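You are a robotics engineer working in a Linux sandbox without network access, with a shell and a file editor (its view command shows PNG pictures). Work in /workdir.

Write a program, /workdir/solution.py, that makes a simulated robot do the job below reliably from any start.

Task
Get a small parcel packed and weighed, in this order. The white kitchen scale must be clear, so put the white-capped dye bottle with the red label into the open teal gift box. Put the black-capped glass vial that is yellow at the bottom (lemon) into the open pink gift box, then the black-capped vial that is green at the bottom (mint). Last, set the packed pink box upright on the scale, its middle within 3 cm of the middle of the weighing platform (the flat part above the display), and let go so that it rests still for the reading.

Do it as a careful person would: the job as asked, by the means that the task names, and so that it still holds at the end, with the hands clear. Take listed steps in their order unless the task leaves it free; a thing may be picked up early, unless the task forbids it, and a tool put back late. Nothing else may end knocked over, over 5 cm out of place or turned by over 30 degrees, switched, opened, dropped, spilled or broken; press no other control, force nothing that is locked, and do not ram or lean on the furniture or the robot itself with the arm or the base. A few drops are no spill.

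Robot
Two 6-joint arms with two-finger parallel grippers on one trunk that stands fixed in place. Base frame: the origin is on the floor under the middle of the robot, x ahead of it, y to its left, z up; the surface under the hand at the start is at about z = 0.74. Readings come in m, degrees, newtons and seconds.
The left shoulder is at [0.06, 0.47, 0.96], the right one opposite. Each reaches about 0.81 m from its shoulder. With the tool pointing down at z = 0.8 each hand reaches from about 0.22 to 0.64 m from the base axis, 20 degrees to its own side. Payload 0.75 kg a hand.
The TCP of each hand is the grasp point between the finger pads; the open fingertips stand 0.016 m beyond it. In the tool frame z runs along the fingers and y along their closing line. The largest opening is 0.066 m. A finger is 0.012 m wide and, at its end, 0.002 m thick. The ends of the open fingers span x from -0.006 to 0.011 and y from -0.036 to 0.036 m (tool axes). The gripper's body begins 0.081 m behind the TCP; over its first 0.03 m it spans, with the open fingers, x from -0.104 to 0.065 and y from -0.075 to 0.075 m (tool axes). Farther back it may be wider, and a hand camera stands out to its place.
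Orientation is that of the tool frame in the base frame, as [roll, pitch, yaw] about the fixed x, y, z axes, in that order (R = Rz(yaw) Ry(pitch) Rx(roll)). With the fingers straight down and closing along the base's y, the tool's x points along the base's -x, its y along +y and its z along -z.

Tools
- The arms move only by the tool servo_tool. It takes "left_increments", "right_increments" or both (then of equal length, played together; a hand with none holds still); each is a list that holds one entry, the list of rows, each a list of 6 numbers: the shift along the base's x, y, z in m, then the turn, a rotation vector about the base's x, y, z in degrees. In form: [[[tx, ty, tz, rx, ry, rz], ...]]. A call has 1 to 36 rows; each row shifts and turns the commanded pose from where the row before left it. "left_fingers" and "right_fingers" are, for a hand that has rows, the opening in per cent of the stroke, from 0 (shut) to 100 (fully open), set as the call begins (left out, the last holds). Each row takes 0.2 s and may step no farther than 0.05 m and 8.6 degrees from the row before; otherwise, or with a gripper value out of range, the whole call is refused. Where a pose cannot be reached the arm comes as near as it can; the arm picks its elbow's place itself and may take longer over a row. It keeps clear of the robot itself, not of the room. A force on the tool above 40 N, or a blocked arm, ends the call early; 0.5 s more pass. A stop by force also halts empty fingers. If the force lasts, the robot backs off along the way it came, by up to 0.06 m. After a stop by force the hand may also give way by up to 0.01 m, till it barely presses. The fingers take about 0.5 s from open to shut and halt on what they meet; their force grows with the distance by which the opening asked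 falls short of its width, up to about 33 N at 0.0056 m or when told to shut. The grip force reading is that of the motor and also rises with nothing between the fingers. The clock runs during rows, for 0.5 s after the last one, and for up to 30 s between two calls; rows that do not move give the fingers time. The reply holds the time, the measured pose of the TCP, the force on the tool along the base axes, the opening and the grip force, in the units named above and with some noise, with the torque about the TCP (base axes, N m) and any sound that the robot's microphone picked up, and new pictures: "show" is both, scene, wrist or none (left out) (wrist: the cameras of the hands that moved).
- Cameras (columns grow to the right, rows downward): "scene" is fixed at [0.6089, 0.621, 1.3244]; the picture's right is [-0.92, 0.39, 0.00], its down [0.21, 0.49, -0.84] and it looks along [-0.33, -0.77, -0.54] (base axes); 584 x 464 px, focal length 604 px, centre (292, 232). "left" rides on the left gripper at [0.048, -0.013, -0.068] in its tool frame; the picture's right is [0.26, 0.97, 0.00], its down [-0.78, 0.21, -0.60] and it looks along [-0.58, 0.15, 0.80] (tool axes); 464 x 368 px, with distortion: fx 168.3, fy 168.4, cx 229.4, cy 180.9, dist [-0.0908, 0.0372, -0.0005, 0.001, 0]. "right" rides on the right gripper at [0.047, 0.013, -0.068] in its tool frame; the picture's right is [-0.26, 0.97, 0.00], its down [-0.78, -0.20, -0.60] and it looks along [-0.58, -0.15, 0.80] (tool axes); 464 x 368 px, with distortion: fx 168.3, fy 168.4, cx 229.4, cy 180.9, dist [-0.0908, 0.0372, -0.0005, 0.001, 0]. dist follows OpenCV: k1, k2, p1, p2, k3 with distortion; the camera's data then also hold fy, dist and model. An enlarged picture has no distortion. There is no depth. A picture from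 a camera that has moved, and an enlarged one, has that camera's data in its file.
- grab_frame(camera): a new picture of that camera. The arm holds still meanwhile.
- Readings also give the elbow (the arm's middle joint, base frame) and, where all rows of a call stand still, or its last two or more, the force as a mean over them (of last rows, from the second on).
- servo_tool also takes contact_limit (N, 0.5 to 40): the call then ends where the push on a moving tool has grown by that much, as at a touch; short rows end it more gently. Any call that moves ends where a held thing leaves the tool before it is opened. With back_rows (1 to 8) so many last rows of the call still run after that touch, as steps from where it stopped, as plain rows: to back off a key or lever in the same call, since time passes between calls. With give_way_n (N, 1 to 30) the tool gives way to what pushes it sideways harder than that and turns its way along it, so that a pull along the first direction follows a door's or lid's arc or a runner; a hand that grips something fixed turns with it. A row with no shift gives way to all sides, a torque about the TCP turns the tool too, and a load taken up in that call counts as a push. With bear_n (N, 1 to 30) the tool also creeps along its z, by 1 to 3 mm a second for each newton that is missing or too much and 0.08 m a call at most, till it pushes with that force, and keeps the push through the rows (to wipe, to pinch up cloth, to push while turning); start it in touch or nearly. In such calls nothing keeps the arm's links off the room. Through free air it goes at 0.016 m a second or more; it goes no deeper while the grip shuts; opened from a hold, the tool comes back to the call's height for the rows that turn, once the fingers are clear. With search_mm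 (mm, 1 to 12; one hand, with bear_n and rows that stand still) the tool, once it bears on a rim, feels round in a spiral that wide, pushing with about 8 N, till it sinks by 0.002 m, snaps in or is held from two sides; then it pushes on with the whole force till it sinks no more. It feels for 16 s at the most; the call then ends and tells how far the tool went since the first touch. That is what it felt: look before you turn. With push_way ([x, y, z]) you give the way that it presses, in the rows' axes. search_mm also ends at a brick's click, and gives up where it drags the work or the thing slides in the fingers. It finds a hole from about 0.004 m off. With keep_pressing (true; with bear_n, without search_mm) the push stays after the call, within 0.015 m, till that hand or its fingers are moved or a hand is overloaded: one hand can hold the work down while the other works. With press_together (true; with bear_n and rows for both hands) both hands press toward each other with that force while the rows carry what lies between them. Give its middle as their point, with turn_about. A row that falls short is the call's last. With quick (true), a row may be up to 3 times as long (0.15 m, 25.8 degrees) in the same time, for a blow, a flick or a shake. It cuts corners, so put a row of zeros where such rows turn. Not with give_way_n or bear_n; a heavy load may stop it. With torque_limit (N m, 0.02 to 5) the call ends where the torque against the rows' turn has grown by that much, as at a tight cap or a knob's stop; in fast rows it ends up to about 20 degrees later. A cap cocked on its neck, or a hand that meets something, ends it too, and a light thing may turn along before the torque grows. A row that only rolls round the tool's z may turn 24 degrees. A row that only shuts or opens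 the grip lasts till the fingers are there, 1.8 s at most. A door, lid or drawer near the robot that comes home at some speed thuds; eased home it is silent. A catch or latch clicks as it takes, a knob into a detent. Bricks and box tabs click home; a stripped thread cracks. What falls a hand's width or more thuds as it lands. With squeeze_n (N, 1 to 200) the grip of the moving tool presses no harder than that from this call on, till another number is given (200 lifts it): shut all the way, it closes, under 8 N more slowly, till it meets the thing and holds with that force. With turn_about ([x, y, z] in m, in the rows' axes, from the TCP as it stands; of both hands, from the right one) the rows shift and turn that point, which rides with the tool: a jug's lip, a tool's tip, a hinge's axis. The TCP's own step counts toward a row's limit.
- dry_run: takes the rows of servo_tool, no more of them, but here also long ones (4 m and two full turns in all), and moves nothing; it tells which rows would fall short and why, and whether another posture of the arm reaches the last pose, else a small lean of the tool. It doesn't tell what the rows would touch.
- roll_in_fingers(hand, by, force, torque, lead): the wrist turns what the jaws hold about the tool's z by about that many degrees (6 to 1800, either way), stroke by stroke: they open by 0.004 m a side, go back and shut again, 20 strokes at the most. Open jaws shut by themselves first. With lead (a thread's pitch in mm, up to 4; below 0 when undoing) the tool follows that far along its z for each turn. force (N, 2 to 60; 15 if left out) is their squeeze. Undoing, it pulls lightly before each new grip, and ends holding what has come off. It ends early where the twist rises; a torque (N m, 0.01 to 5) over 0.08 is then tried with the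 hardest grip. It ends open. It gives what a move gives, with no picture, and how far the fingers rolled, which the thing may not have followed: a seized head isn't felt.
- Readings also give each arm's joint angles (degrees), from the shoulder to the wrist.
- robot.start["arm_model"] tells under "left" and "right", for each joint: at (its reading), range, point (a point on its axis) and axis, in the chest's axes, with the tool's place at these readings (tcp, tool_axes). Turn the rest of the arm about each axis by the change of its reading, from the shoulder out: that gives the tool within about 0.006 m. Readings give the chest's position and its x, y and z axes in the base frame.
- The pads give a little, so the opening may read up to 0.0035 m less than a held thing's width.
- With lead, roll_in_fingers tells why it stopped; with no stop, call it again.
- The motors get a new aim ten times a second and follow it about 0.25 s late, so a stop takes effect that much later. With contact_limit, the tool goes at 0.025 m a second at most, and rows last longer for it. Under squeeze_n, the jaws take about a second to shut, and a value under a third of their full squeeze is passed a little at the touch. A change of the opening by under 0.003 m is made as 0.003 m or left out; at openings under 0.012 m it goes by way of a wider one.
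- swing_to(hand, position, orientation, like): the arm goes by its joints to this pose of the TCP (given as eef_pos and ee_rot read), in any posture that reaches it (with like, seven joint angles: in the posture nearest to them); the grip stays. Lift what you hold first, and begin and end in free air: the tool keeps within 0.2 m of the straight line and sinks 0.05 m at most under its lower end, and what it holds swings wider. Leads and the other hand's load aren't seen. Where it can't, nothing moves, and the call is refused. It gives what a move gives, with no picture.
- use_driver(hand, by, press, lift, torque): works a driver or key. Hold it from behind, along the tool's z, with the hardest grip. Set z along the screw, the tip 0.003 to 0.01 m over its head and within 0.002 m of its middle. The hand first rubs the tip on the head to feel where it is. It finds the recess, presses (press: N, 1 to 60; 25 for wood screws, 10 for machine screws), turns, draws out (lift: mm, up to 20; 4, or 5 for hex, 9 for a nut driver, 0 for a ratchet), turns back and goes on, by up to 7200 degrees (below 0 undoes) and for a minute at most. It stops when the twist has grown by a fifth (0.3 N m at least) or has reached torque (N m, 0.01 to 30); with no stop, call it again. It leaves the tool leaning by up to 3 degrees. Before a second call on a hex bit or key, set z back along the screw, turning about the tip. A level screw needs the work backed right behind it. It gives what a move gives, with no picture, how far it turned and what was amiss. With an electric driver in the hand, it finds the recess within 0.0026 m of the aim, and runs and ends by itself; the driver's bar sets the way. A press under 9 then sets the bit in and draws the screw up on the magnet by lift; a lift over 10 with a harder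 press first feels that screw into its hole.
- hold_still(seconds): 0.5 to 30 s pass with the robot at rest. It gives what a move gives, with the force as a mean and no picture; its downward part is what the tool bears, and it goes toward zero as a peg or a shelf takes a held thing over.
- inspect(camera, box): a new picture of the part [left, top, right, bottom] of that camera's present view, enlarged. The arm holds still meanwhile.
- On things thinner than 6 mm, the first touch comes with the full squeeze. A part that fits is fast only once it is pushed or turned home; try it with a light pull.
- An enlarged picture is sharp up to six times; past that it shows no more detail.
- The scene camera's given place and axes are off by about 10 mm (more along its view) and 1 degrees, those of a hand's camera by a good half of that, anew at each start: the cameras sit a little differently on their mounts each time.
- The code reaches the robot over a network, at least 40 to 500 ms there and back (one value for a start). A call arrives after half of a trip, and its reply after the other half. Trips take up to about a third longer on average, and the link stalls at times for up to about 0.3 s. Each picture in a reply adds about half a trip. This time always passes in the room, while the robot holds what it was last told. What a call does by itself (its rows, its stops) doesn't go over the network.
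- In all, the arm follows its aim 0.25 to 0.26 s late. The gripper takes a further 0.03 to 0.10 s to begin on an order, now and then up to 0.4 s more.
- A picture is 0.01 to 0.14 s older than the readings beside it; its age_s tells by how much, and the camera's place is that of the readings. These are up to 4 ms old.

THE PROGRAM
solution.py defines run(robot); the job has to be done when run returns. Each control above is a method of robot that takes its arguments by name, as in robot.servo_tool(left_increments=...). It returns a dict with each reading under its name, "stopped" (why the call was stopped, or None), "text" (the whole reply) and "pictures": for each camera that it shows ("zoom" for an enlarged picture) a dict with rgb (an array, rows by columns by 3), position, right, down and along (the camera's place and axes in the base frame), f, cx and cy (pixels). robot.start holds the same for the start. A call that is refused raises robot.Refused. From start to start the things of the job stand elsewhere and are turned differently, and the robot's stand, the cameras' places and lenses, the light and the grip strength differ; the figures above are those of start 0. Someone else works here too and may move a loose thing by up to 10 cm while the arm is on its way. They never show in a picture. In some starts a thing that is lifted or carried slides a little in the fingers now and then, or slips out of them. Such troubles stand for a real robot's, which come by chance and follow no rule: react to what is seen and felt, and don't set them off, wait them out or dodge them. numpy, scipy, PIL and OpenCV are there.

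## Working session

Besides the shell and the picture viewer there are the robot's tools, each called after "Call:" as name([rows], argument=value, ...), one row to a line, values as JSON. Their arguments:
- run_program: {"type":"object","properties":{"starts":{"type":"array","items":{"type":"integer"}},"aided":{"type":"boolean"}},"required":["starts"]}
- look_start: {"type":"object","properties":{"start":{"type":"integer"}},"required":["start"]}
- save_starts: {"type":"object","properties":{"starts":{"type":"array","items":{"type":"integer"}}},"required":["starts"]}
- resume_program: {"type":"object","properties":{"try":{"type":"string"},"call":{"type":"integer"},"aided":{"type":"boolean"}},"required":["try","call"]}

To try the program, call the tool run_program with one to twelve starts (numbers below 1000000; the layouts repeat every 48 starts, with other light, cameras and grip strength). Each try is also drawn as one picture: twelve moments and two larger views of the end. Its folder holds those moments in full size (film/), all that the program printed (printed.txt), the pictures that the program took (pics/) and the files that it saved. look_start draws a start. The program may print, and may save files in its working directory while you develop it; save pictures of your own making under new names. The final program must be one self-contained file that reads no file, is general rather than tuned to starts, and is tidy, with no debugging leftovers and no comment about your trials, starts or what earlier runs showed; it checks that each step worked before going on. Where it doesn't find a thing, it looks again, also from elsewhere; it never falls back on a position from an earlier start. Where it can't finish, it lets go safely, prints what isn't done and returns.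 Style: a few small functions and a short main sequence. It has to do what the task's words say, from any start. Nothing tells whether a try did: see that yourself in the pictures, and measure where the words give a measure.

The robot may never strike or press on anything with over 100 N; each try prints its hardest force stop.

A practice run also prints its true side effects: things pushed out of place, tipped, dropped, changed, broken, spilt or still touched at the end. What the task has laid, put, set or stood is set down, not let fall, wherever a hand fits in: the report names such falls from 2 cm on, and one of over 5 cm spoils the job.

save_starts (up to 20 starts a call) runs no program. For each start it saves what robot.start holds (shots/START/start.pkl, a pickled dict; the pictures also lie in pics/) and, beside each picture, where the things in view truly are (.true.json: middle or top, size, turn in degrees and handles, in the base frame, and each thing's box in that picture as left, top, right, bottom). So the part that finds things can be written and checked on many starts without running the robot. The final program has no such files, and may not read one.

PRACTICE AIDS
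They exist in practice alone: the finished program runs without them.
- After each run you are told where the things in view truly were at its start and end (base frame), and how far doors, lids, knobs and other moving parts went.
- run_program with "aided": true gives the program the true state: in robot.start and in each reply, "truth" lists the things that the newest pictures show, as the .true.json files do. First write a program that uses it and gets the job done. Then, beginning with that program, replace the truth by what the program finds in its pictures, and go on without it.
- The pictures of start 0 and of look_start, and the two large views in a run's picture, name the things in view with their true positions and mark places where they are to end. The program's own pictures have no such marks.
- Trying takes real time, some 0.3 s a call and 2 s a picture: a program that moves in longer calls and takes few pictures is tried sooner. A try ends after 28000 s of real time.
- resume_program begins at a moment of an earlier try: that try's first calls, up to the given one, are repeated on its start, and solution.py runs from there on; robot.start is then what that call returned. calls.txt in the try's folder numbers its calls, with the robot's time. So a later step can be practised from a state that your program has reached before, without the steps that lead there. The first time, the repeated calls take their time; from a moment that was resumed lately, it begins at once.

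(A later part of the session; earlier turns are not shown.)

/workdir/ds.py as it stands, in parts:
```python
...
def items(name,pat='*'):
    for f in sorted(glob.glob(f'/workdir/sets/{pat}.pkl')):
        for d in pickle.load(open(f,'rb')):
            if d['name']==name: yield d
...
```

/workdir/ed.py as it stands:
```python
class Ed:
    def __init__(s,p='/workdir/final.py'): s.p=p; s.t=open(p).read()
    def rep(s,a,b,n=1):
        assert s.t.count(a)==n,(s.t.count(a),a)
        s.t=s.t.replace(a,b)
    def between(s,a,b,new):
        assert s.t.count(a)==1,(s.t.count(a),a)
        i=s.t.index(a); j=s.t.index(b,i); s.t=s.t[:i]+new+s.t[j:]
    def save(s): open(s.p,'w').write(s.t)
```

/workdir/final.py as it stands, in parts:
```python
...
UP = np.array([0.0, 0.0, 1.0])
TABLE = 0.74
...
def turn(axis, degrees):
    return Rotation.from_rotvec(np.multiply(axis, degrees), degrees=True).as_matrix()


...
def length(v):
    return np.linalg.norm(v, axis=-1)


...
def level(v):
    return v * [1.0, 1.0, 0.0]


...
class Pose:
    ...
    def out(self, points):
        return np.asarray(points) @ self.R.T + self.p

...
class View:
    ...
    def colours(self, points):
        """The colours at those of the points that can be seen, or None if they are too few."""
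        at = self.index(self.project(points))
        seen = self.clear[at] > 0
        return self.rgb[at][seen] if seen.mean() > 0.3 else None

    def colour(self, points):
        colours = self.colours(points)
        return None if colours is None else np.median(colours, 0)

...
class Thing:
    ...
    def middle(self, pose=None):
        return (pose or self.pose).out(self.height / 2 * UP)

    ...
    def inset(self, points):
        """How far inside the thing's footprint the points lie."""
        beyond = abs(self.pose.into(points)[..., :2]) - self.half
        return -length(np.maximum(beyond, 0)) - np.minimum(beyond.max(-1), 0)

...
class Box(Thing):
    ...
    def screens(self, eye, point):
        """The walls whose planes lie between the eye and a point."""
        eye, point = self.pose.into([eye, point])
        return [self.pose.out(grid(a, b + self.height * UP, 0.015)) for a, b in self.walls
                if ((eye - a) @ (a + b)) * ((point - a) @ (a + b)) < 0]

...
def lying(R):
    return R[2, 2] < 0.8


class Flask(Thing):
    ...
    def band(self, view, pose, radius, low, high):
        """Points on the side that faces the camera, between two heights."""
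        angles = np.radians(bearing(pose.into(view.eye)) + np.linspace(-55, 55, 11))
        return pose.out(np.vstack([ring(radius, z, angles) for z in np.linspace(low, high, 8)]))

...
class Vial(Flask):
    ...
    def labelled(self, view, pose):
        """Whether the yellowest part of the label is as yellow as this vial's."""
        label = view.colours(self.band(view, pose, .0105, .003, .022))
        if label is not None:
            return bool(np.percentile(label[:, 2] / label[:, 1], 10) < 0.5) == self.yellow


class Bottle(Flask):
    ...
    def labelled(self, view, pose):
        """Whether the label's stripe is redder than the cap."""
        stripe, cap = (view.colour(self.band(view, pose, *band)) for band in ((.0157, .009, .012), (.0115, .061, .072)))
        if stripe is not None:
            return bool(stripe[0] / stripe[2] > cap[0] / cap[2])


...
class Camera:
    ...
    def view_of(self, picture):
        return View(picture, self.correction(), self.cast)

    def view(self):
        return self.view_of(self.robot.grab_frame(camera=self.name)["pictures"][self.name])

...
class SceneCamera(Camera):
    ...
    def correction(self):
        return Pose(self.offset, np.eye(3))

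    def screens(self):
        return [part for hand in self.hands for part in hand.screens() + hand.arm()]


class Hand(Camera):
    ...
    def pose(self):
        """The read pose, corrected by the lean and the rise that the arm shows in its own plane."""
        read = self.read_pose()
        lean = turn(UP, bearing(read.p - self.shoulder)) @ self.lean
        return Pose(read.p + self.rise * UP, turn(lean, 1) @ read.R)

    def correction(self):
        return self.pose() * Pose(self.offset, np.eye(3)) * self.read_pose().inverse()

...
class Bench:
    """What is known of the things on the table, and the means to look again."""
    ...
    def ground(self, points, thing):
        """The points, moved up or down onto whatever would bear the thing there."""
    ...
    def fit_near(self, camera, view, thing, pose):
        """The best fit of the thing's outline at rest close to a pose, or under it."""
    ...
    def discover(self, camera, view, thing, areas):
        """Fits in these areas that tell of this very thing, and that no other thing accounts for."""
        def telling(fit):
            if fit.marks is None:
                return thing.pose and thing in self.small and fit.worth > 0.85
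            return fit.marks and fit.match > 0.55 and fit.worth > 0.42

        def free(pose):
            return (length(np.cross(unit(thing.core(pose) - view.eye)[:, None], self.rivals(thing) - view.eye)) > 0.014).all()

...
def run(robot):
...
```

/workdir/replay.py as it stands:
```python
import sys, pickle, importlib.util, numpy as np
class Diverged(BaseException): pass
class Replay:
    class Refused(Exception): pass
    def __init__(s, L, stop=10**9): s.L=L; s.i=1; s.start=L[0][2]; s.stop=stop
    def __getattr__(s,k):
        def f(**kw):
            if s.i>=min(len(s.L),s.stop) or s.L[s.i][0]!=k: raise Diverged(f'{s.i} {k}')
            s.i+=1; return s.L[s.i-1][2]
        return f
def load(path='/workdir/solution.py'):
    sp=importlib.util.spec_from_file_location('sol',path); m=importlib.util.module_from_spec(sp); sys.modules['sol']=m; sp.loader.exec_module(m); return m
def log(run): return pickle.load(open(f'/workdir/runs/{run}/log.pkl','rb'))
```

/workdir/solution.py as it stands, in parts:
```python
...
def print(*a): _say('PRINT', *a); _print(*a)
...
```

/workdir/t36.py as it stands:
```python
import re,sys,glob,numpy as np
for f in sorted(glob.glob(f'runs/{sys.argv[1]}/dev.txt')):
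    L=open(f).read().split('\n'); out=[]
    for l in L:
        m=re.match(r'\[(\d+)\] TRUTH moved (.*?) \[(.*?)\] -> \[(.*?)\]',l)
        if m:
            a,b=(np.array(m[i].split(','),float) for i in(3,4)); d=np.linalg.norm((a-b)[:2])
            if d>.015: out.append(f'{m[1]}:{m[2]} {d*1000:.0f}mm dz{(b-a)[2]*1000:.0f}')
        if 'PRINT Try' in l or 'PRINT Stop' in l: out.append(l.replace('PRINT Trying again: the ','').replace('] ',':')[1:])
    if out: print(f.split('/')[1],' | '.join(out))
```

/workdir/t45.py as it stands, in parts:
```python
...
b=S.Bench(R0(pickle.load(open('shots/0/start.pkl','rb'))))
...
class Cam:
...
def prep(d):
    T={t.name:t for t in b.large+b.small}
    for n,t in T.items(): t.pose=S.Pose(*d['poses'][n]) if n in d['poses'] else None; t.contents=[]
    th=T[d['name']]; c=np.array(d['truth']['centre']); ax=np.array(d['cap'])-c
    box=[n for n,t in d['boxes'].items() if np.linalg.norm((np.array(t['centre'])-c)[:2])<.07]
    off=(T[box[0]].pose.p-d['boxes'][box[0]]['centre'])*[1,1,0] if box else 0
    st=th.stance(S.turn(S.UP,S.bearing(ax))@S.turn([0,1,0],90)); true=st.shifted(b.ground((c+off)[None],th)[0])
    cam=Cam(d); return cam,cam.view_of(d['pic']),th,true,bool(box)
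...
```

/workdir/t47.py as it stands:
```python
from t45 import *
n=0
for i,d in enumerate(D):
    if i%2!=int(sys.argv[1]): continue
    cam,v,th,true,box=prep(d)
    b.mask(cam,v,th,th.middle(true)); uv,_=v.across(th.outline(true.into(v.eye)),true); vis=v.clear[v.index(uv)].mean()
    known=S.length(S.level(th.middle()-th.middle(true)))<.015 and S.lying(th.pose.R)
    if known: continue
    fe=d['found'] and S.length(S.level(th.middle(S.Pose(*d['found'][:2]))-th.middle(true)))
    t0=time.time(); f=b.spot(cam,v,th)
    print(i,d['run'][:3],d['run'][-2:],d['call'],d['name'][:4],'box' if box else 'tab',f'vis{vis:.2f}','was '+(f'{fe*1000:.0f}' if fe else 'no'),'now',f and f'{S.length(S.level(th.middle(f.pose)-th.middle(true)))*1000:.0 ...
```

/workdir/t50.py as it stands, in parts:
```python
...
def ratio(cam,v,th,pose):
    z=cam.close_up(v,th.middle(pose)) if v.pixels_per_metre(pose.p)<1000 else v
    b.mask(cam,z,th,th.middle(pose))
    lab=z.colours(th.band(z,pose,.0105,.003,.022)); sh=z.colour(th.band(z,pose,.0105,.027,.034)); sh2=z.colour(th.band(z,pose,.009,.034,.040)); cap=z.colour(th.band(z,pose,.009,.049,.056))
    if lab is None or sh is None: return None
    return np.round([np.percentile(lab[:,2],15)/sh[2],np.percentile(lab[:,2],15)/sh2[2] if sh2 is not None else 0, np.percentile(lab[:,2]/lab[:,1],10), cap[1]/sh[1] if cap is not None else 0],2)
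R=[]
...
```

```bash
cd /workdir && sed -i 's|np.percentile(lab\[:,2\],15)/sh2\[2\] if sh2 is not None else 0,|np.percentile(lab[:,0]/lab[:,1],10),|' t50.py && python t50.py
```

```text
ghost 35 [1.07 1.02 0.4  0.5 ]
ghost 36 [0.9  1.01 0.3  0.  ]
ghost 43 [0.41 1.01 0.9  0.67]
ghost 44 [0.43 1.02 0.91 0.64]
ghost 45 [0.46 1.01 0.87 0.  ]
ghost 48 None
ghost 49 [0.43 1.01 0.91 0.67]
ghost 50 [0.42 1.02 0.9  0.65]
ghost 51 [0.44 1.   0.87 0.  ]
ghost 54 [0.44 1.07 0.93 0.69]
ghost 55 [0.8  1.07 0.95 0.41]
ghost 106 [0.69 1.04 0.96 0.24]
ghost 107 [0.63 1.03 0.95 0.25]
ghost 108 [0.67 1.03 0.95 0.26]
ghost 113 [0.4  1.02 0.93 0.6 ]
ghost 114 [0.3  1.01 0.93 0.56]
ghost 115 [0.33 1.   0.93 0.55]
ghost 116 [0.33 1.01 0.94 0.55]
ghost 117 [0.33 1.01 0.93 0.56]
lemo True 56 [[0.16, 0.34, 0.45, 0.58], [1.0, 1.04, 1.12, 1.15], [0.23, 0.34, 0.44, 0.62], [0.21, 0.43, 0.47, 0.49]]
lemo False 6 [[0.22, 0.33, 0.39, 0.41], [1.04, 1.07, 1.09, 1.09], [0.17, 0.32, 0.38, 0.4], [0.4, 0.43, 0.46, 0.46]]
mint True 36 [[0.33, 0.48, 0.63, 0.65], [0.58, 0.69, 0.93, 0.96], [0.73, 0.78, 0.87, 0.88], [0.23, 0.35, 0.49, 0.54]]
[]
```

```bash
cd /workdir && python - <<'E'
from ed import Ed
e=Ed()
e.between('''    def labelled(self, view, pose):
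        """Whether the yellowest part''','class Bottle','''    def labelled(self, view, pose, on_table):
        """Whether the label has this vial's colour. Standing on pale ground, the glass mirrors too much of that to tell."""
        label = view.colours(self.band(view, pose, .0105, .003, .022))
        if label is None:
            return None
        red, _, blue = np.percentile(label / label[:, 1:2], 10, axis=0)
        if on_table:
            return bool(blue < 0.5) == self.yellow
        return not lying(pose.R) or (bool(blue < 0.68) == self.yellow and bool(red + blue < 1.88))


''')
e.between('''    def labelled(self, view, pose):
        """Whether the label's stripe''','''

# ---------------------------------------------------------------- cameras''','''    def labelled(self, view, pose, on_table):
        """Whether the label's stripe is redder than the cap; on pale ground its colour is washed out."""
        stripe, cap = (view.colour(self.band(view, pose, *band)) for band in ((.0157, .009, .012), (.0115, .061, .072)))
        if stripe is not None:
            return not on_table or bool(stripe[0] / stripe[2] > cap[0] / cap[2])
''')
e.rep('''        # Anywhere but on the table, the glass mirrors pale ground and washes the label's colours out.
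        if fit.marks and thing in self.small and self.ground(fit.pose.p[None], thing)[0, 2] == TABLE:
            fit.marks = thing.labelled(view, fit.pose)
''','''        if fit.marks and thing in self.small:
            fit.marks = thing.labelled(view, fit.pose, self.ground(thing.middle(fit.pose)[None], thing)[0, 2] == TABLE)
''')
e.save()
E
grep -n "def labelled" -A12 final.py | head -40
cat > mkneg.py <<'E'
"""record hand views in which the pink box was spotted, with the state"""
import sys, pickle, copy, numpy as np
from replay import *
def record(run):
    S=load(f'/workdir/runs/{run}/solution.py'); out=[]; sp=S.Bench.spot; seen=set()
    def spot(b,cam,view,thing,*a,**k):
        r=sp(b,cam,view,thing,*a,**k)
        if r and thing in (b.pink,b.teal) and id(view.picture) not in seen and cam.name!='scene' and cam.pose().p[2]>.91 and all(t.pose for t in b.small+b.large) and b.pink not in [h.load for h in b.hands]:
            seen.add(id(view.picture)); c=cam.correction()
            out.append(dict(run=run,call=len(S._LOG),cam=cam.name,pic=view.picture,corr=(c.p,c.R),cast=cam.cast,screens=cam.screens(),box=thing.name,
              poses={o.name:(o.pose.p,o.pose.R) for o in b.large+b.small if o.pose},truth=copy.deepcopy(S._TR),zooms=[]))
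        return r
    S.Bench.spot=spot; S._print=lambda *a:None
    S.run(Replay(log(run)))
    pickle.dump(out,open(f'/workdir/sets/neg_{run}.pk','wb')); print(run,len(out),flush=True)
for r in sys.argv[1:]: record(r)
E
(python mkneg.py 017_start72 017_start73 017_start74 017_start75 017_start76 016_start65 016_start67 > a.txt 2>&1 & python mkneg.py 017_start78 017_start79 017_start81 017_start82 016_start68 016_start69 016_start70 > b.txt 2>&1; wait); cat a.txt b.txt | tr '\n' ' '
cat > t51.py <<'E'
from t45 import *
N=[d for f in sorted(glob.glob('sets/neg_*.pk')) for d in pickle.load(open(f,'rb'))]
n=0
for i,d in enumerate(N):
    if i%2!=int(sys.argv[1]): continue
    T={t.name:t for t in b.large+b.small}
    for k,t in T.items(): t.pose=S.Pose(*d['poses'][k]); t.contents=[]
    cam=Cam(d); v=cam.view_of(d['pic']); box=T[d['box']]
    for th in b.small:
        if box.inset(th.middle())>-.02: continue
        n+=1
        for f in b.discover(cam,v,th,[(box.pose.p,S.BOX_FLOOR)]):
            print(i,d['run'],d['call'],th.name,box.name,'lying' if S.lying(f.pose.R) else 'stand',f'm{f.match:.2f} s{f.seen:.2f}',f.marks,f'inset {box.inset(th.middle(f.pose))*1000:.0f} from own {S.length(th.middle(f.pose)-th.middle())*1000:.0f}',flush=True)
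print('searches',n)
E
(python t51.py 0 > a.txt 2>&1 & python t51.py 1 > b.txt 2>&1; wait); sort -n a.txt b.txt
```

```text
514:    def labelled(self, view, pose, on_table):
515-        """Whether the label has this vial's colour. Standing on pale ground, the glass mirrors too much of that to tell."""
516-        label = view.colours(self.band(view, pose, .0105, .003, .022))
517-        if label is None:
518-            return None
519-        red, _, blue = np.percentile(label / label[:, 1:2], 10, axis=0)
520-        if on_table:
521-            return bool(blue < 0.5) == self.yellow
522-        return not lying(pose.R) or (bool(blue < 0.68) == self.yellow and bool(red + blue < 1.88))
523-
524-
525-class Bottle(Flask):
526-    radius, height, grip_height = 0.0155, 0.0775, 0.067
--
538:    def labelled(self, view, pose, on_table):
539-        """Whether the label's stripe is redder than the cap; on pale ground its colour is washed out."""
540-        stripe, cap = (view.colour(self.band(view, pose, *band)) for band in ((.0157, .009, .012), (.0115, .061, .072)))
541-        if stripe is not None:
542-            return not on_table or bool(stripe[0] / stripe[2] > cap[0] / cap[2])
543-
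544-
545-# ---------------------------------------------------------------- cameras and hands
546-
547-def finger_sections(gap, side):
548-    return np.array([[[x, side * (gap / 2 + y), z] for x in (x0, x1) for y in (0, thick)] for z, x0, x1, thick in FINGER])
549-
550-
017_start72 14 017_start73 17 017_start74 14 017_start75 17 017_start76 15 016_start65 16 016_start67 15 017_start78 17 017_start79 17 017_start81 18 017_start82 15 016_start68 16 016_start69 13 016_start70 16 searches 221
searches 225
8 016_start65 58 mint vial pink box stand m0.57 s1.00 True inset 22 from own 143
8 016_start65 58 mint vial pink box stand m0.60 s1.00 True inset 15 from own 135
15 016_start65 131 lemon vial pink box stand m0.61 s1.00 True inset 27 from own 207
15 016_start65 131 lemon vial pink box stand m0.62 s1.00 True inset 27 from own 207
15 016_start65 131 lemon vial pink box stand m0.63 s1.00 True inset 43 from own 186
15 016_start65 131 mint vial pink box stand m0.61 s1.00 True inset 27 from own 224
15 016_start65 131 mint vial pink box stand m0.62 s1.00 True inset 27 from own 224
15 016_start65 131 mint vial pink box stand m0.63 s1.00 True inset 43 from own 190
59 016_start69 137 lemon vial pink box stand m0.74 s1.00 True inset 28 from own 225
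59 016_start69 137 lemon vial pink box stand m0.84 s1.00 True inset 50 from own 198
59 016_start69 137 lemon vial pink box stand m0.85 s1.00 True inset 50 from own 199
59 016_start69 137 mint vial pink box stand m0.74 s1.00 True inset 28 from own 276
59 016_start69 137 mint vial pink box stand m0.84 s1.00 True inset 50 from own 251
59 016_start69 137 mint vial pink box stand m0.85 s1.00 True inset 50 from own 252
75 016_start70 145 lemon vial pink box stand m0.91 s1.00 None inset 39 from own 272
75 016_start70 145 lemon vial pink box stand m0.91 s1.00 None inset 39 from own 272
75 016_start70 145 lemon vial pink box stand m0.94 s1.00 True inset 49 from own 233
75 016_start70 145 mint vial pink box stand m0.91 s1.00 None inset 39 from own 230
75 016_start70 145 mint vial pink box stand m0.91 s1.00 None inset 39 from own 230
75 016_start70 145 mint vial pink box stand m0.94 s1.00 True inset 49 from own 192
89 017_start72 143 lemon vial pink box stand m0.84 s1.00 True inset 34 from own 248
89 017_start72 143 lemon vial pink box stand m0.96 s1.00 True inset 53 from own 250
89 017_start72 143 lemon vial pink box stand m0.98 s1.00 True inset 53 from own 249
89 017_start72 143 mint vial pink box stand m0.84 s1.00 True inset 34 from own 287
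89 017_start72 143 mint vial pink box stand m0.96 s1.00 True inset 53 from own 285
89 017_start72 143 mint vial pink box stand m0.98 s1.00 True inset 53 from own 285
106 017_start73 143 lemon vial pink box stand m0.89 s1.00 True inset 44 from own 187
106 017_start73 143 lemon vial pink box stand m0.91 s1.00 None inset 58 from own 216
106 017_start73 143 lemon vial pink box stand m0.91 s1.00 None inset 58 from own 216
106 017_start73 143 mint vial pink box stand m0.89 s1.00 True inset 44 from own 213
106 017_start73 143 mint vial pink box stand m0.91 s1.00 None inset 58 from own 242
106 017_start73 143 mint vial pink box stand m0.91 s1.00 None inset 58 from own 242
120 017_start74 141 lemon vial pink box stand m0.65 s1.00 True inset 41 from own 259
120 017_start74 141 lemon vial pink box stand m0.65 s1.00 True inset 41 from own 259
120 017_start74 141 mint vial pink box stand m0.65 s1.00 True inset 41 from own 278
120 017_start74 141 mint vial pink box stand m0.65 s1.00 True inset 41 from own 278
137 017_start75 134 lemon vial pink box stand m0.93 s1.00 True inset 47 from own 196
137 017_start75 134 lemon vial pink box stand m0.97 s1.00 True inset 54 from own 205
137 017_start75 134 lemon vial pink box stand m0.97 s1.00 True inset 54 from own 205
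137 017_start75 134 mint vial pink box stand m0.93 s1.00 True inset 47 from own 210
137 017_start75 134 mint vial pink box stand m0.97 s1.00 True inset 54 from own 223
137 017_start75 134 mint vial pink box stand m0.97 s1.00 True inset 54 from own 223
152 017_start76 139 lemon vial pink box stand m0.70 s1.00 True inset 57 from own 284
152 017_start76 139 lemon vial pink box stand m0.72 s1.00 True inset 33 from own 325
152 017_start76 139 lemon vial pink box stand m0.78 s1.00 True inset 32 from own 326
152 017_start76 139 mint vial pink box stand m0.70 s1.00 True inset 57 from own 266
152 017_start76 139 mint vial pink box stand m0.72 s1.00 True inset 33 from own 308
152 017_start76 139 mint vial pink box stand m0.78 s1.00 True inset 32 from own 309
186 017_start79 153 dye bottle pink box lying m0.56 s1.00 True inset 53 from own 206
186 017_start79 153 lemon vial pink box stand m0.94 s1.00 True inset 35 from own 232
186 017_start79 153 lemon vial pink box stand m0.96 s1.00 True inset 59 from own 260
186 017_start79 153 lemon vial pink box stand m0.97 s1.00 True inset 59 from own 260
186 017_start79 153 mint vial pink box stand m0.94 s1.00 True inset 35 from own 266
186 017_start79 153 mint vial pink box stand m0.96 s1.00 True inset 59 from own 296
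186 017_start79 153 mint vial pink box stand m0.97 s1.00 True inset 59 from own 296
204 017_start81 153 lemon vial pink box stand m0.59 s1.00 True inset 36 from own 259
204 017_start81 153 mint vial pink box stand m0.59 s1.00 True inset 36 from own 292
219 017_start82 131 lemon vial pink box stand m0.70 s1.00 True inset 30 from own 220
219 017_start82 131 lemon vial pink box stand m0.87 s1.00 True inset 47 from own 169
219 017_start82 131 lemon vial pink box stand m0.87 s1.00 True inset 47 from own 169
219 017_start82 131 mint vial pink box stand m0.70 s1.00 True inset 30 from own 275
219 017_start82 131 mint vial pink box stand m0.87 s1.00 True inset 47 from own 223
219 017_start82 131 mint vial pink box stand m0.87 s1.00 True inset 47 from own 223
```

```bash
cd /workdir && (python t47.py 0 > a.txt 2>&1 & python t47.py 1 > b.txt 2>&1; wait); sort -n a.txt b.txt | awk '{e=$11; if (e=="None" || e+0>6) print}'; cat > t52.py <<'E'
from t45 import *
bad=0;n=0
for i,d in enumerate(D):
    cam,v,th,true,box=prep(d)
    f=b.fit_near(cam,v,th,true)
    if f.seen>.5:
        n+=1
        if f.marks is False: print(i,d['name'],box,f'm{f.match:.2f} s{f.seen:.2f}')
print(n)
E
python t52.py
```

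```text
0 013 32 56 lemo tab vis0.31 was 8 now 8 m0.51 dir-0.0 1s
7 017 77 57 lemo tab vis0.21 was no now None 7s
8 017 77 75 lemo tab vis1.00 was 14 now 14 m0.97 dir1.0 0s
14 017 80 57 lemo box vis0.04 was no now None 7s
36 018 83 172 mint box vis0.08 was 38 now 36 m0.75 dir-0.0 0s
43 018 84 131 mint box vis1.00 was 10 now 28 m0.54 dir0.0 2s
49 018 84 171 mint box vis1.00 was 10 now None 10s
52 018 85 40 dye  box vis1.00 was 7 now 7 m0.70 dir1.0 7s
53 018 85 121 mint box vis1.00 was 19 now 19 m0.60 dir-0.0 1s
54 018 85 131 mint box vis1.00 was 10 now None 9s
87 021 85 91 lemo box vis1.00 was no now None 6s
88 021 85 105 lemo box vis1.00 was no now None 7s
90 021 85 132 lemo box vis0.29 was no now 15 m0.62 dir0.0 2s
92 021 85 162 lemo box vis0.00 was no now None 7s
93 021 85 192 lemo box vis0.60 was no now None 9s
94 021 85 208 lemo box vis1.00 was no now 14 m0.67 dir1.0 7s
95 021 85 221 lemo box vis0.00 was no now None 8s
96 021 85 235 lemo box vis0.29 was no now None 8s
97 021 85 250 lemo box vis0.22 was no now None 9s
98 021 85 265 lemo box vis0.00 was no now None 8s
100 021 87 87 lemo box vis1.00 was 3 now None 6s
108 021 87 207 mint box vis0.73 was 32 now 17 m0.73 dir-1.0 2s
113 021 90 117 mint box vis1.00 was 9 now 23 m0.55 dir0.0 1s
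35 mint vial True m0.57 s0.62
48 mint vial True m0.74 s0.96
109
```

```bash
cd /workdir && python - <<'E'
from ed import Ed
e=Ed()
e.rep('''    look_alikes = (0,)

''','''
''')
e.rep("    symmetry, look_alikes = 180, (0, 180)\n","    symmetry = 180\n")
e.rep('''    def searches(self):
        """Sets of stances''','''    def look_alikes(self, pose):
        """The pose and, if the thing is hard to tell from that, the one with its ends swapped."""
        swapped = Pose(pose.p + 2 * level(self.middle(pose) - pose.p), turn(UP, 180) @ pose.R)
        return [pose, swapped] if isinstance(self, Scale) or lying(pose.R) else [pose]

    def searches(self):
        """Sets of stances''')
e.rep('''                    for angle in thing.look_alikes:
                        fit = self.fit_near(camera, view, thing, Pose(rough.p, turn(UP, angle) @ rough.R))
                        if telling(fit) and free(fit.pose):
                            yield fit
''','''                    fits = [self.fit_near(camera, view, thing, pose) for pose in thing.look_alikes(rough)]
                    yield from sorted((fit for fit in fits if telling(fit) and free(fit.pose)), key=lambda fit: -fit.match)
''')
e.save()
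E
(python t47.py 0 > a.txt 2>&1 & python t47.py 1 > b.txt 2>&1; wait); sort -n a.txt b.txt | awk '{e=$11; if (e=="None" || e+0>6) print}'; (python t51.py 0 > a.txt 2>&1 & python t51.py 1 > b.txt 2>&1; wait); sort -n a.txt b.txt | awk '$3<128'
```

```text
0 013 32 56 lemo tab vis0.31 was 8 now 8 m0.51 dir-0.0 2s
7 017 77 57 lemo tab vis0.21 was no now None 8s
8 017 77 75 lemo tab vis1.00 was 14 now 14 m0.97 dir1.0 0s
14 017 80 57 lemo box vis0.04 was no now None 8s
36 018 83 172 mint box vis0.08 was 38 now 36 m0.75 dir-0.0 0s
52 018 85 40 dye  box vis1.00 was 7 now 7 m0.70 dir1.0 8s
87 021 85 91 lemo box vis1.00 was no now None 7s
88 021 85 105 lemo box vis1.00 was no now None 8s
90 021 85 132 lemo box vis0.29 was no now 15 m0.62 dir0.0 2s
92 021 85 162 lemo box vis0.00 was no now None 8s
93 021 85 192 lemo box vis0.60 was no now None 10s
94 021 85 208 lemo box vis1.00 was no now 14 m0.67 dir1.0 8s
95 021 85 221 lemo box vis0.00 was no now None 9s
96 021 85 235 lemo box vis0.29 was no now None 10s
97 021 85 250 lemo box vis0.22 was no now None 10s
98 021 85 265 lemo box vis0.00 was no now None 10s
100 021 87 87 lemo box vis1.00 was 3 now None 8s
searches 221
searches 225
8 016_start65 58 mint vial pink box stand m0.57 s1.00 True inset 22 from own 143
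8 016_start65 58 mint vial pink box stand m0.60 s1.00 True inset 15 from own 135
197 017_start81 73 dye bottle pink box lying m0.56 s0.98 True inset 5 from own 470
```

```bash
cd /workdir && awk -F'[][]' '$2>=140 && $2<=190' runs/017_start64/dev.txt | grep -v ' fit \|search\|CARRY' | cut -c1-140 | head -60; python t36.py '021*' | cut -c1-400
```

```text
[140]   mv l [ -1.8  -3.6 -28.9] 0d  -> [ 331.1 -119.6  869.5] F [ 1. -2.  4.] gap 0.0342 t158 
[141] SPOT left pink box m0.81 s0.60 [ 0.393 -0.124  0.741] [-4. -7.  2.]
[142]   mv l [ -2.3  -2.6 -30. ] 0d  -> [ 328.1 -123.1  838.9] F [1. 0. 5.] gap 0.0342 t159 
[143]   mv l [0. 0. 0.] 0d 0.0 -> [ 328.3 -123.2  837.7] F [1. 1. 4.] gap 0.0022 t160 
[143] GRIP pink box 0.0022 [3.9 0.5 7.6]
[143] PLACE pink box 0.28 [0.403 0.074 0.85 ] head-0 fall 0
[144]   mv l [  0.    0.  148.2] 2d  -> [ 326.9 -122.4  910. ] F [ 1. -2.  1.] gap 0.0 t164 stopped in row 15 (left hand): the held thing le
[144] PRINT Trying again: the pink box has slipped out
[145]   mv l [ 0.   0.  60.9] 2d  -> [ 326.  -122.6  950. ] F [-2.  3. -9.] gap 0.0 t166 
[146] SPOT left scale None
[146] SPOT left pink box m0.82 s0.45 [ 0.385 -0.123  0.74 ] [ -2. -10.   0.]
[147] SPOT scene scale m0.92 s0.51 [0.388 0.147 0.737] [-2. -3. -3.]
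[147] SPOT scene pink box m0.85 s1.00 [ 0.386 -0.128  0.744] [ -2. -15.   4.]
[147] PLAN pink box left head-90 tilt36 0.3s
[148]   mv l [ 77.1 204.   -7.1] 95d  -> [403.3  80.  972.7] F [-17.  20.  -7.] gap 0.0 t172 
[149]   mv l [ -0.2   1.4 -29.8] 7d  -> [404.6  81.3 927.1] F [ 16. -20.   1.] gap 0.0 t173 
[150]   mv l [-1.5  0.1 15.8] 2d  -> [403.6  80.6 941.6] F [ 13. -16.   0.] gap 0.0 t174 
[151] SPOT left pink box m0.88 s0.46 [ 0.389 -0.123  0.74 ] [  1. -10.   0.]
[151] SPOT left scale m0.90 s0.74 [0.387 0.14  0.738] [ -3. -10.  -2.]
[152]   mv l [ -79.3 -125.5    1.3] 96d  -> [323.6 -41.1 957.3] F [-12.  16.  -3.] gap 0.0 t178 
[153]   mv l [  0.7  -3.8 -14.4] 7d  -> [325.5 -47.4 943.2] F [ 6. -8.  4.] gap 0.0 t179 
[154]   mv l [0. 0. 0.] 0d 51.515151515151516 -> [325.6 -47.5 943. ] F [ 4. -7.  3.] gap 0.034 t180 
[155] SPOT left pink box m0.92 s0.96 [ 0.386 -0.115  0.74 ] [-2. -3.  1.]
[155] PLAN pink box left head-87 tilt32 0.1s
[156]   mv l [ -4.6 -70.9  -0.1] 5d  -> [ 321.  -115.3  941.5] F [-12.  22.  -4.] gap 0.034 t182 
[157]   mv l [ -0.   -3.1 -38.5] 1d  -> [ 322.  -120.6  909.3] F [ 3. -6.  6.] gap 0.034 t183 
[158]   mv l [-1.   2.2 -8.3] 0d  -> [ 320.7 -119.   900.9] F [ 4. -5.  6.] gap 0.034 t183 
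[159] SPOT left pink box m0.84 s0.66 [ 0.382 -0.124  0.742] [ -5. -11.   2.]
[160]   mv l [ -2.2  -4.6 -30.7] 0d  -> [ 318.1 -120.1  864.9] F [-10.  22.   1.] gap 0.034 t185 
[161]   mv l [ 0.4 -3.5  0. ] 1d  -> [ 318.8 -125.2  866.2] F [-4.  6.  4.] gap 0.034 t185 
[162] SPOT left pink box m0.82 s0.57 [ 0.382 -0.122  0.743] [ -5. -10.   3.]
[163]   mv l [ -0.7   2.1 -24.8] 0d  -> [ 319.4 -125.7  846.2] F [ 3. -6.  5.] gap 0.034 t186 
[164]   mv l [-1.3  2.6 -6.8] 0d  -> [ 317.2 -122.3  837. ] F [ 4. -6.  5.] gap 0.034 t187 
[165] TRUTH moved mint vial [0.376, -0.083, 0.772] -> [0.374, -0.083, 0.772] [0.744, 0.8] 0
[165]   mv l [0. 0. 0.] 0d 0.0 -> [ 317.4 -122.   836.6] F [ 2. -0.  5.] gap 0.0022 t188 
[165] GRIP pink box 0.0022 [0.6 0.6 6.2]
[165] PLACE pink box 0.23 [0.393 0.076 0.847] head-8 fall 0
[166]   mv l [ 0.   0.  75.8] 0d  -> [ 313.1 -116.9  876.5] F [ -1.   2. -11.] gap 0.0022 t191 
[167]   mv l [ 80.1 192.5   7.9] 80d  -> [393.2  70.3 903. ] F [ 6. -9. -5.] gap 0.0022 t198 
[168]   mv l [  0.    5.3 -18.6] 7d  -> [393.1  76.4 885.7] F [  9. -17.  -5.] gap 0.0022 t200 
[170] SPOT scene scale m0.92 s0.61 [0.388 0.143 0.737] [-2. -7. -3.]
[170] PLACE pink box 0.20 [0.393 0.076 0.847] head-8 fall 0
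[171]   mv l [  0.1  -0.8 -11.3] 1d  -> [393.8  74.6 883.3] F [  5. -11.  -0.] gap 0.0022 t202 
[172]   mv l [-0.6  1.  -8.9] 1d  -> [394.2  74.9 882.6] F [ 2. -5.  4.] gap 0.0022 t203 
[173]   mv l [-1.   0.7 -8.2] 1d  -> [393.3  77.1 873.8] F [-6. 10.  1.] gap 0.0022 t204 
[174]   mv l [ 0.  0. -3.] 0d  -> [393.2  78.1 870.9] F [-3.  5.  4.] gap 0.0022 t205 
[175]   mv l [ 0.  0. -3.] 0d  -> [393.6  77.3 869. ] F [-1.  2.  4.] gap 0.0022 t205 
[176]   mv l [ 0.  0. -3.] 0d  -> [393.9  76.4 868. ] F [ 2. -2.  3.] gap 0.0022 t206 
[177]   mv l [ 0.  0. -3.] 0d  -> [394.3  76.1 864.5] F [ 2. -2.  5.] gap 0.0022 t207 
[178]   mv l [ 0.  0. -3.] 0d  -> [394.1  75.8 861.9] F [ 1. -3.  5.] gap 0.0022 t208 
[179]   mv l [ 0.  0. -3.] 0d  -> [394.2  75.9 858.5] F [ 2. -4.  5.] gap 0.0022 t208 
[180]   mv l [ 0.  0. -3.] 0d  -> [394.1  76.  856.3] F [ 2. -4.  5.] gap 0.0022 t209 
[181]   mv l [ 0.  0. -3.] 0d  -> [394.5  75.5 855.6] F [ 2. -4.  8.] gap 0.0022 t210 
[182]   mv l [ 0.  0. -3.] 0d  -> [395.2  75.  854.6] F [ 1. -2.  9.] gap 0.0022 t211 
[183]   mv l [ 0.  0. -3.] 0d  -> [396.1  74.3 853.2] F [ 4. -5.  9.] gap 0.0022 t212 
[184]   mv l [ 0.  0. -3.] 0d  -> [396.   74.2 851.6] F [ 2. -2. 12.] gap 0.0022 t212 
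[185]   mv l [ 0.  0. -3.] 0d  -> [396.1  73.4 851.3] F [ 0. -4. 13.] gap 0.0022 t213 
[185] TOUCH pink box [ 2.9 -2.2  1.9]
[186] TRUTH moved lemon vial [0.422, 0.156, 0.792] -> [0.422, 0.156, 0.79] [0.762, 0.817] 0
[186] TRUTH moved pink box [0.417, 0.155, 0.808] -> [0.417, 0.156, 0.806] [0.758, 0.855] 0
021_start83 62:lemon vial 43mm dz-147 | 63:lemon vial has slipped out | 105:PRINT Trying again: there's no way in sight to bring the lemon vial to the pink box | 113:PRINT Trying again: there's no way in sight to bring the lemon vial to the pink box | 121:PRINT Trying again: there's no way in sight to bring the lemon vial to the pink box | 164:mint vial has slipped out
021_start85 60:lemon vial 38mm dz-177 | 61:lemon vial has slipped out | 291:PRINT Stopped, as the lemon vial can't be found. Not done: lemon vial to pink box; mint vial to pink box; pink box to scale
021_start87 59:lemon vial 31mm dz-160 | 60:lemon vial has slipped out | 160:mint vial 35mm dz-108 | 161:mint vial has slipped out | 210:mint vial has moved | 213:PRINT Trying again: there's no way in sight to bring the mint vial to the pink box | 215:PRINT Trying again: there's no way in sight to bring the mint vial to the pink box
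021_start88 58:lemon vial has slipped out | 115:mint vial has slipped out
021_start89 64:lemon vial 16mm dz-121 | 65:lemon vial has slipped out | 88:pink box 57mm dz-4 | 91:pink box 185mm dz5 | 93:pink box isn't where it was | 94:pink box 180mm dz-6 | 128:mint vial has slipped out
021_start90 60:lemon vial has slipped out | 114:mint vial 36mm dz-141 | 115:mint vial has slipped out | 132:PRINT Trying again: there's no way in sight to bring the mint vial to the pink box | 140:PRINT Trying again: there's no way in sight to bring the mint vial to the pink box | 148:PRINT Trying again: there's no way in sight to bring the mint vial to the pink box
```

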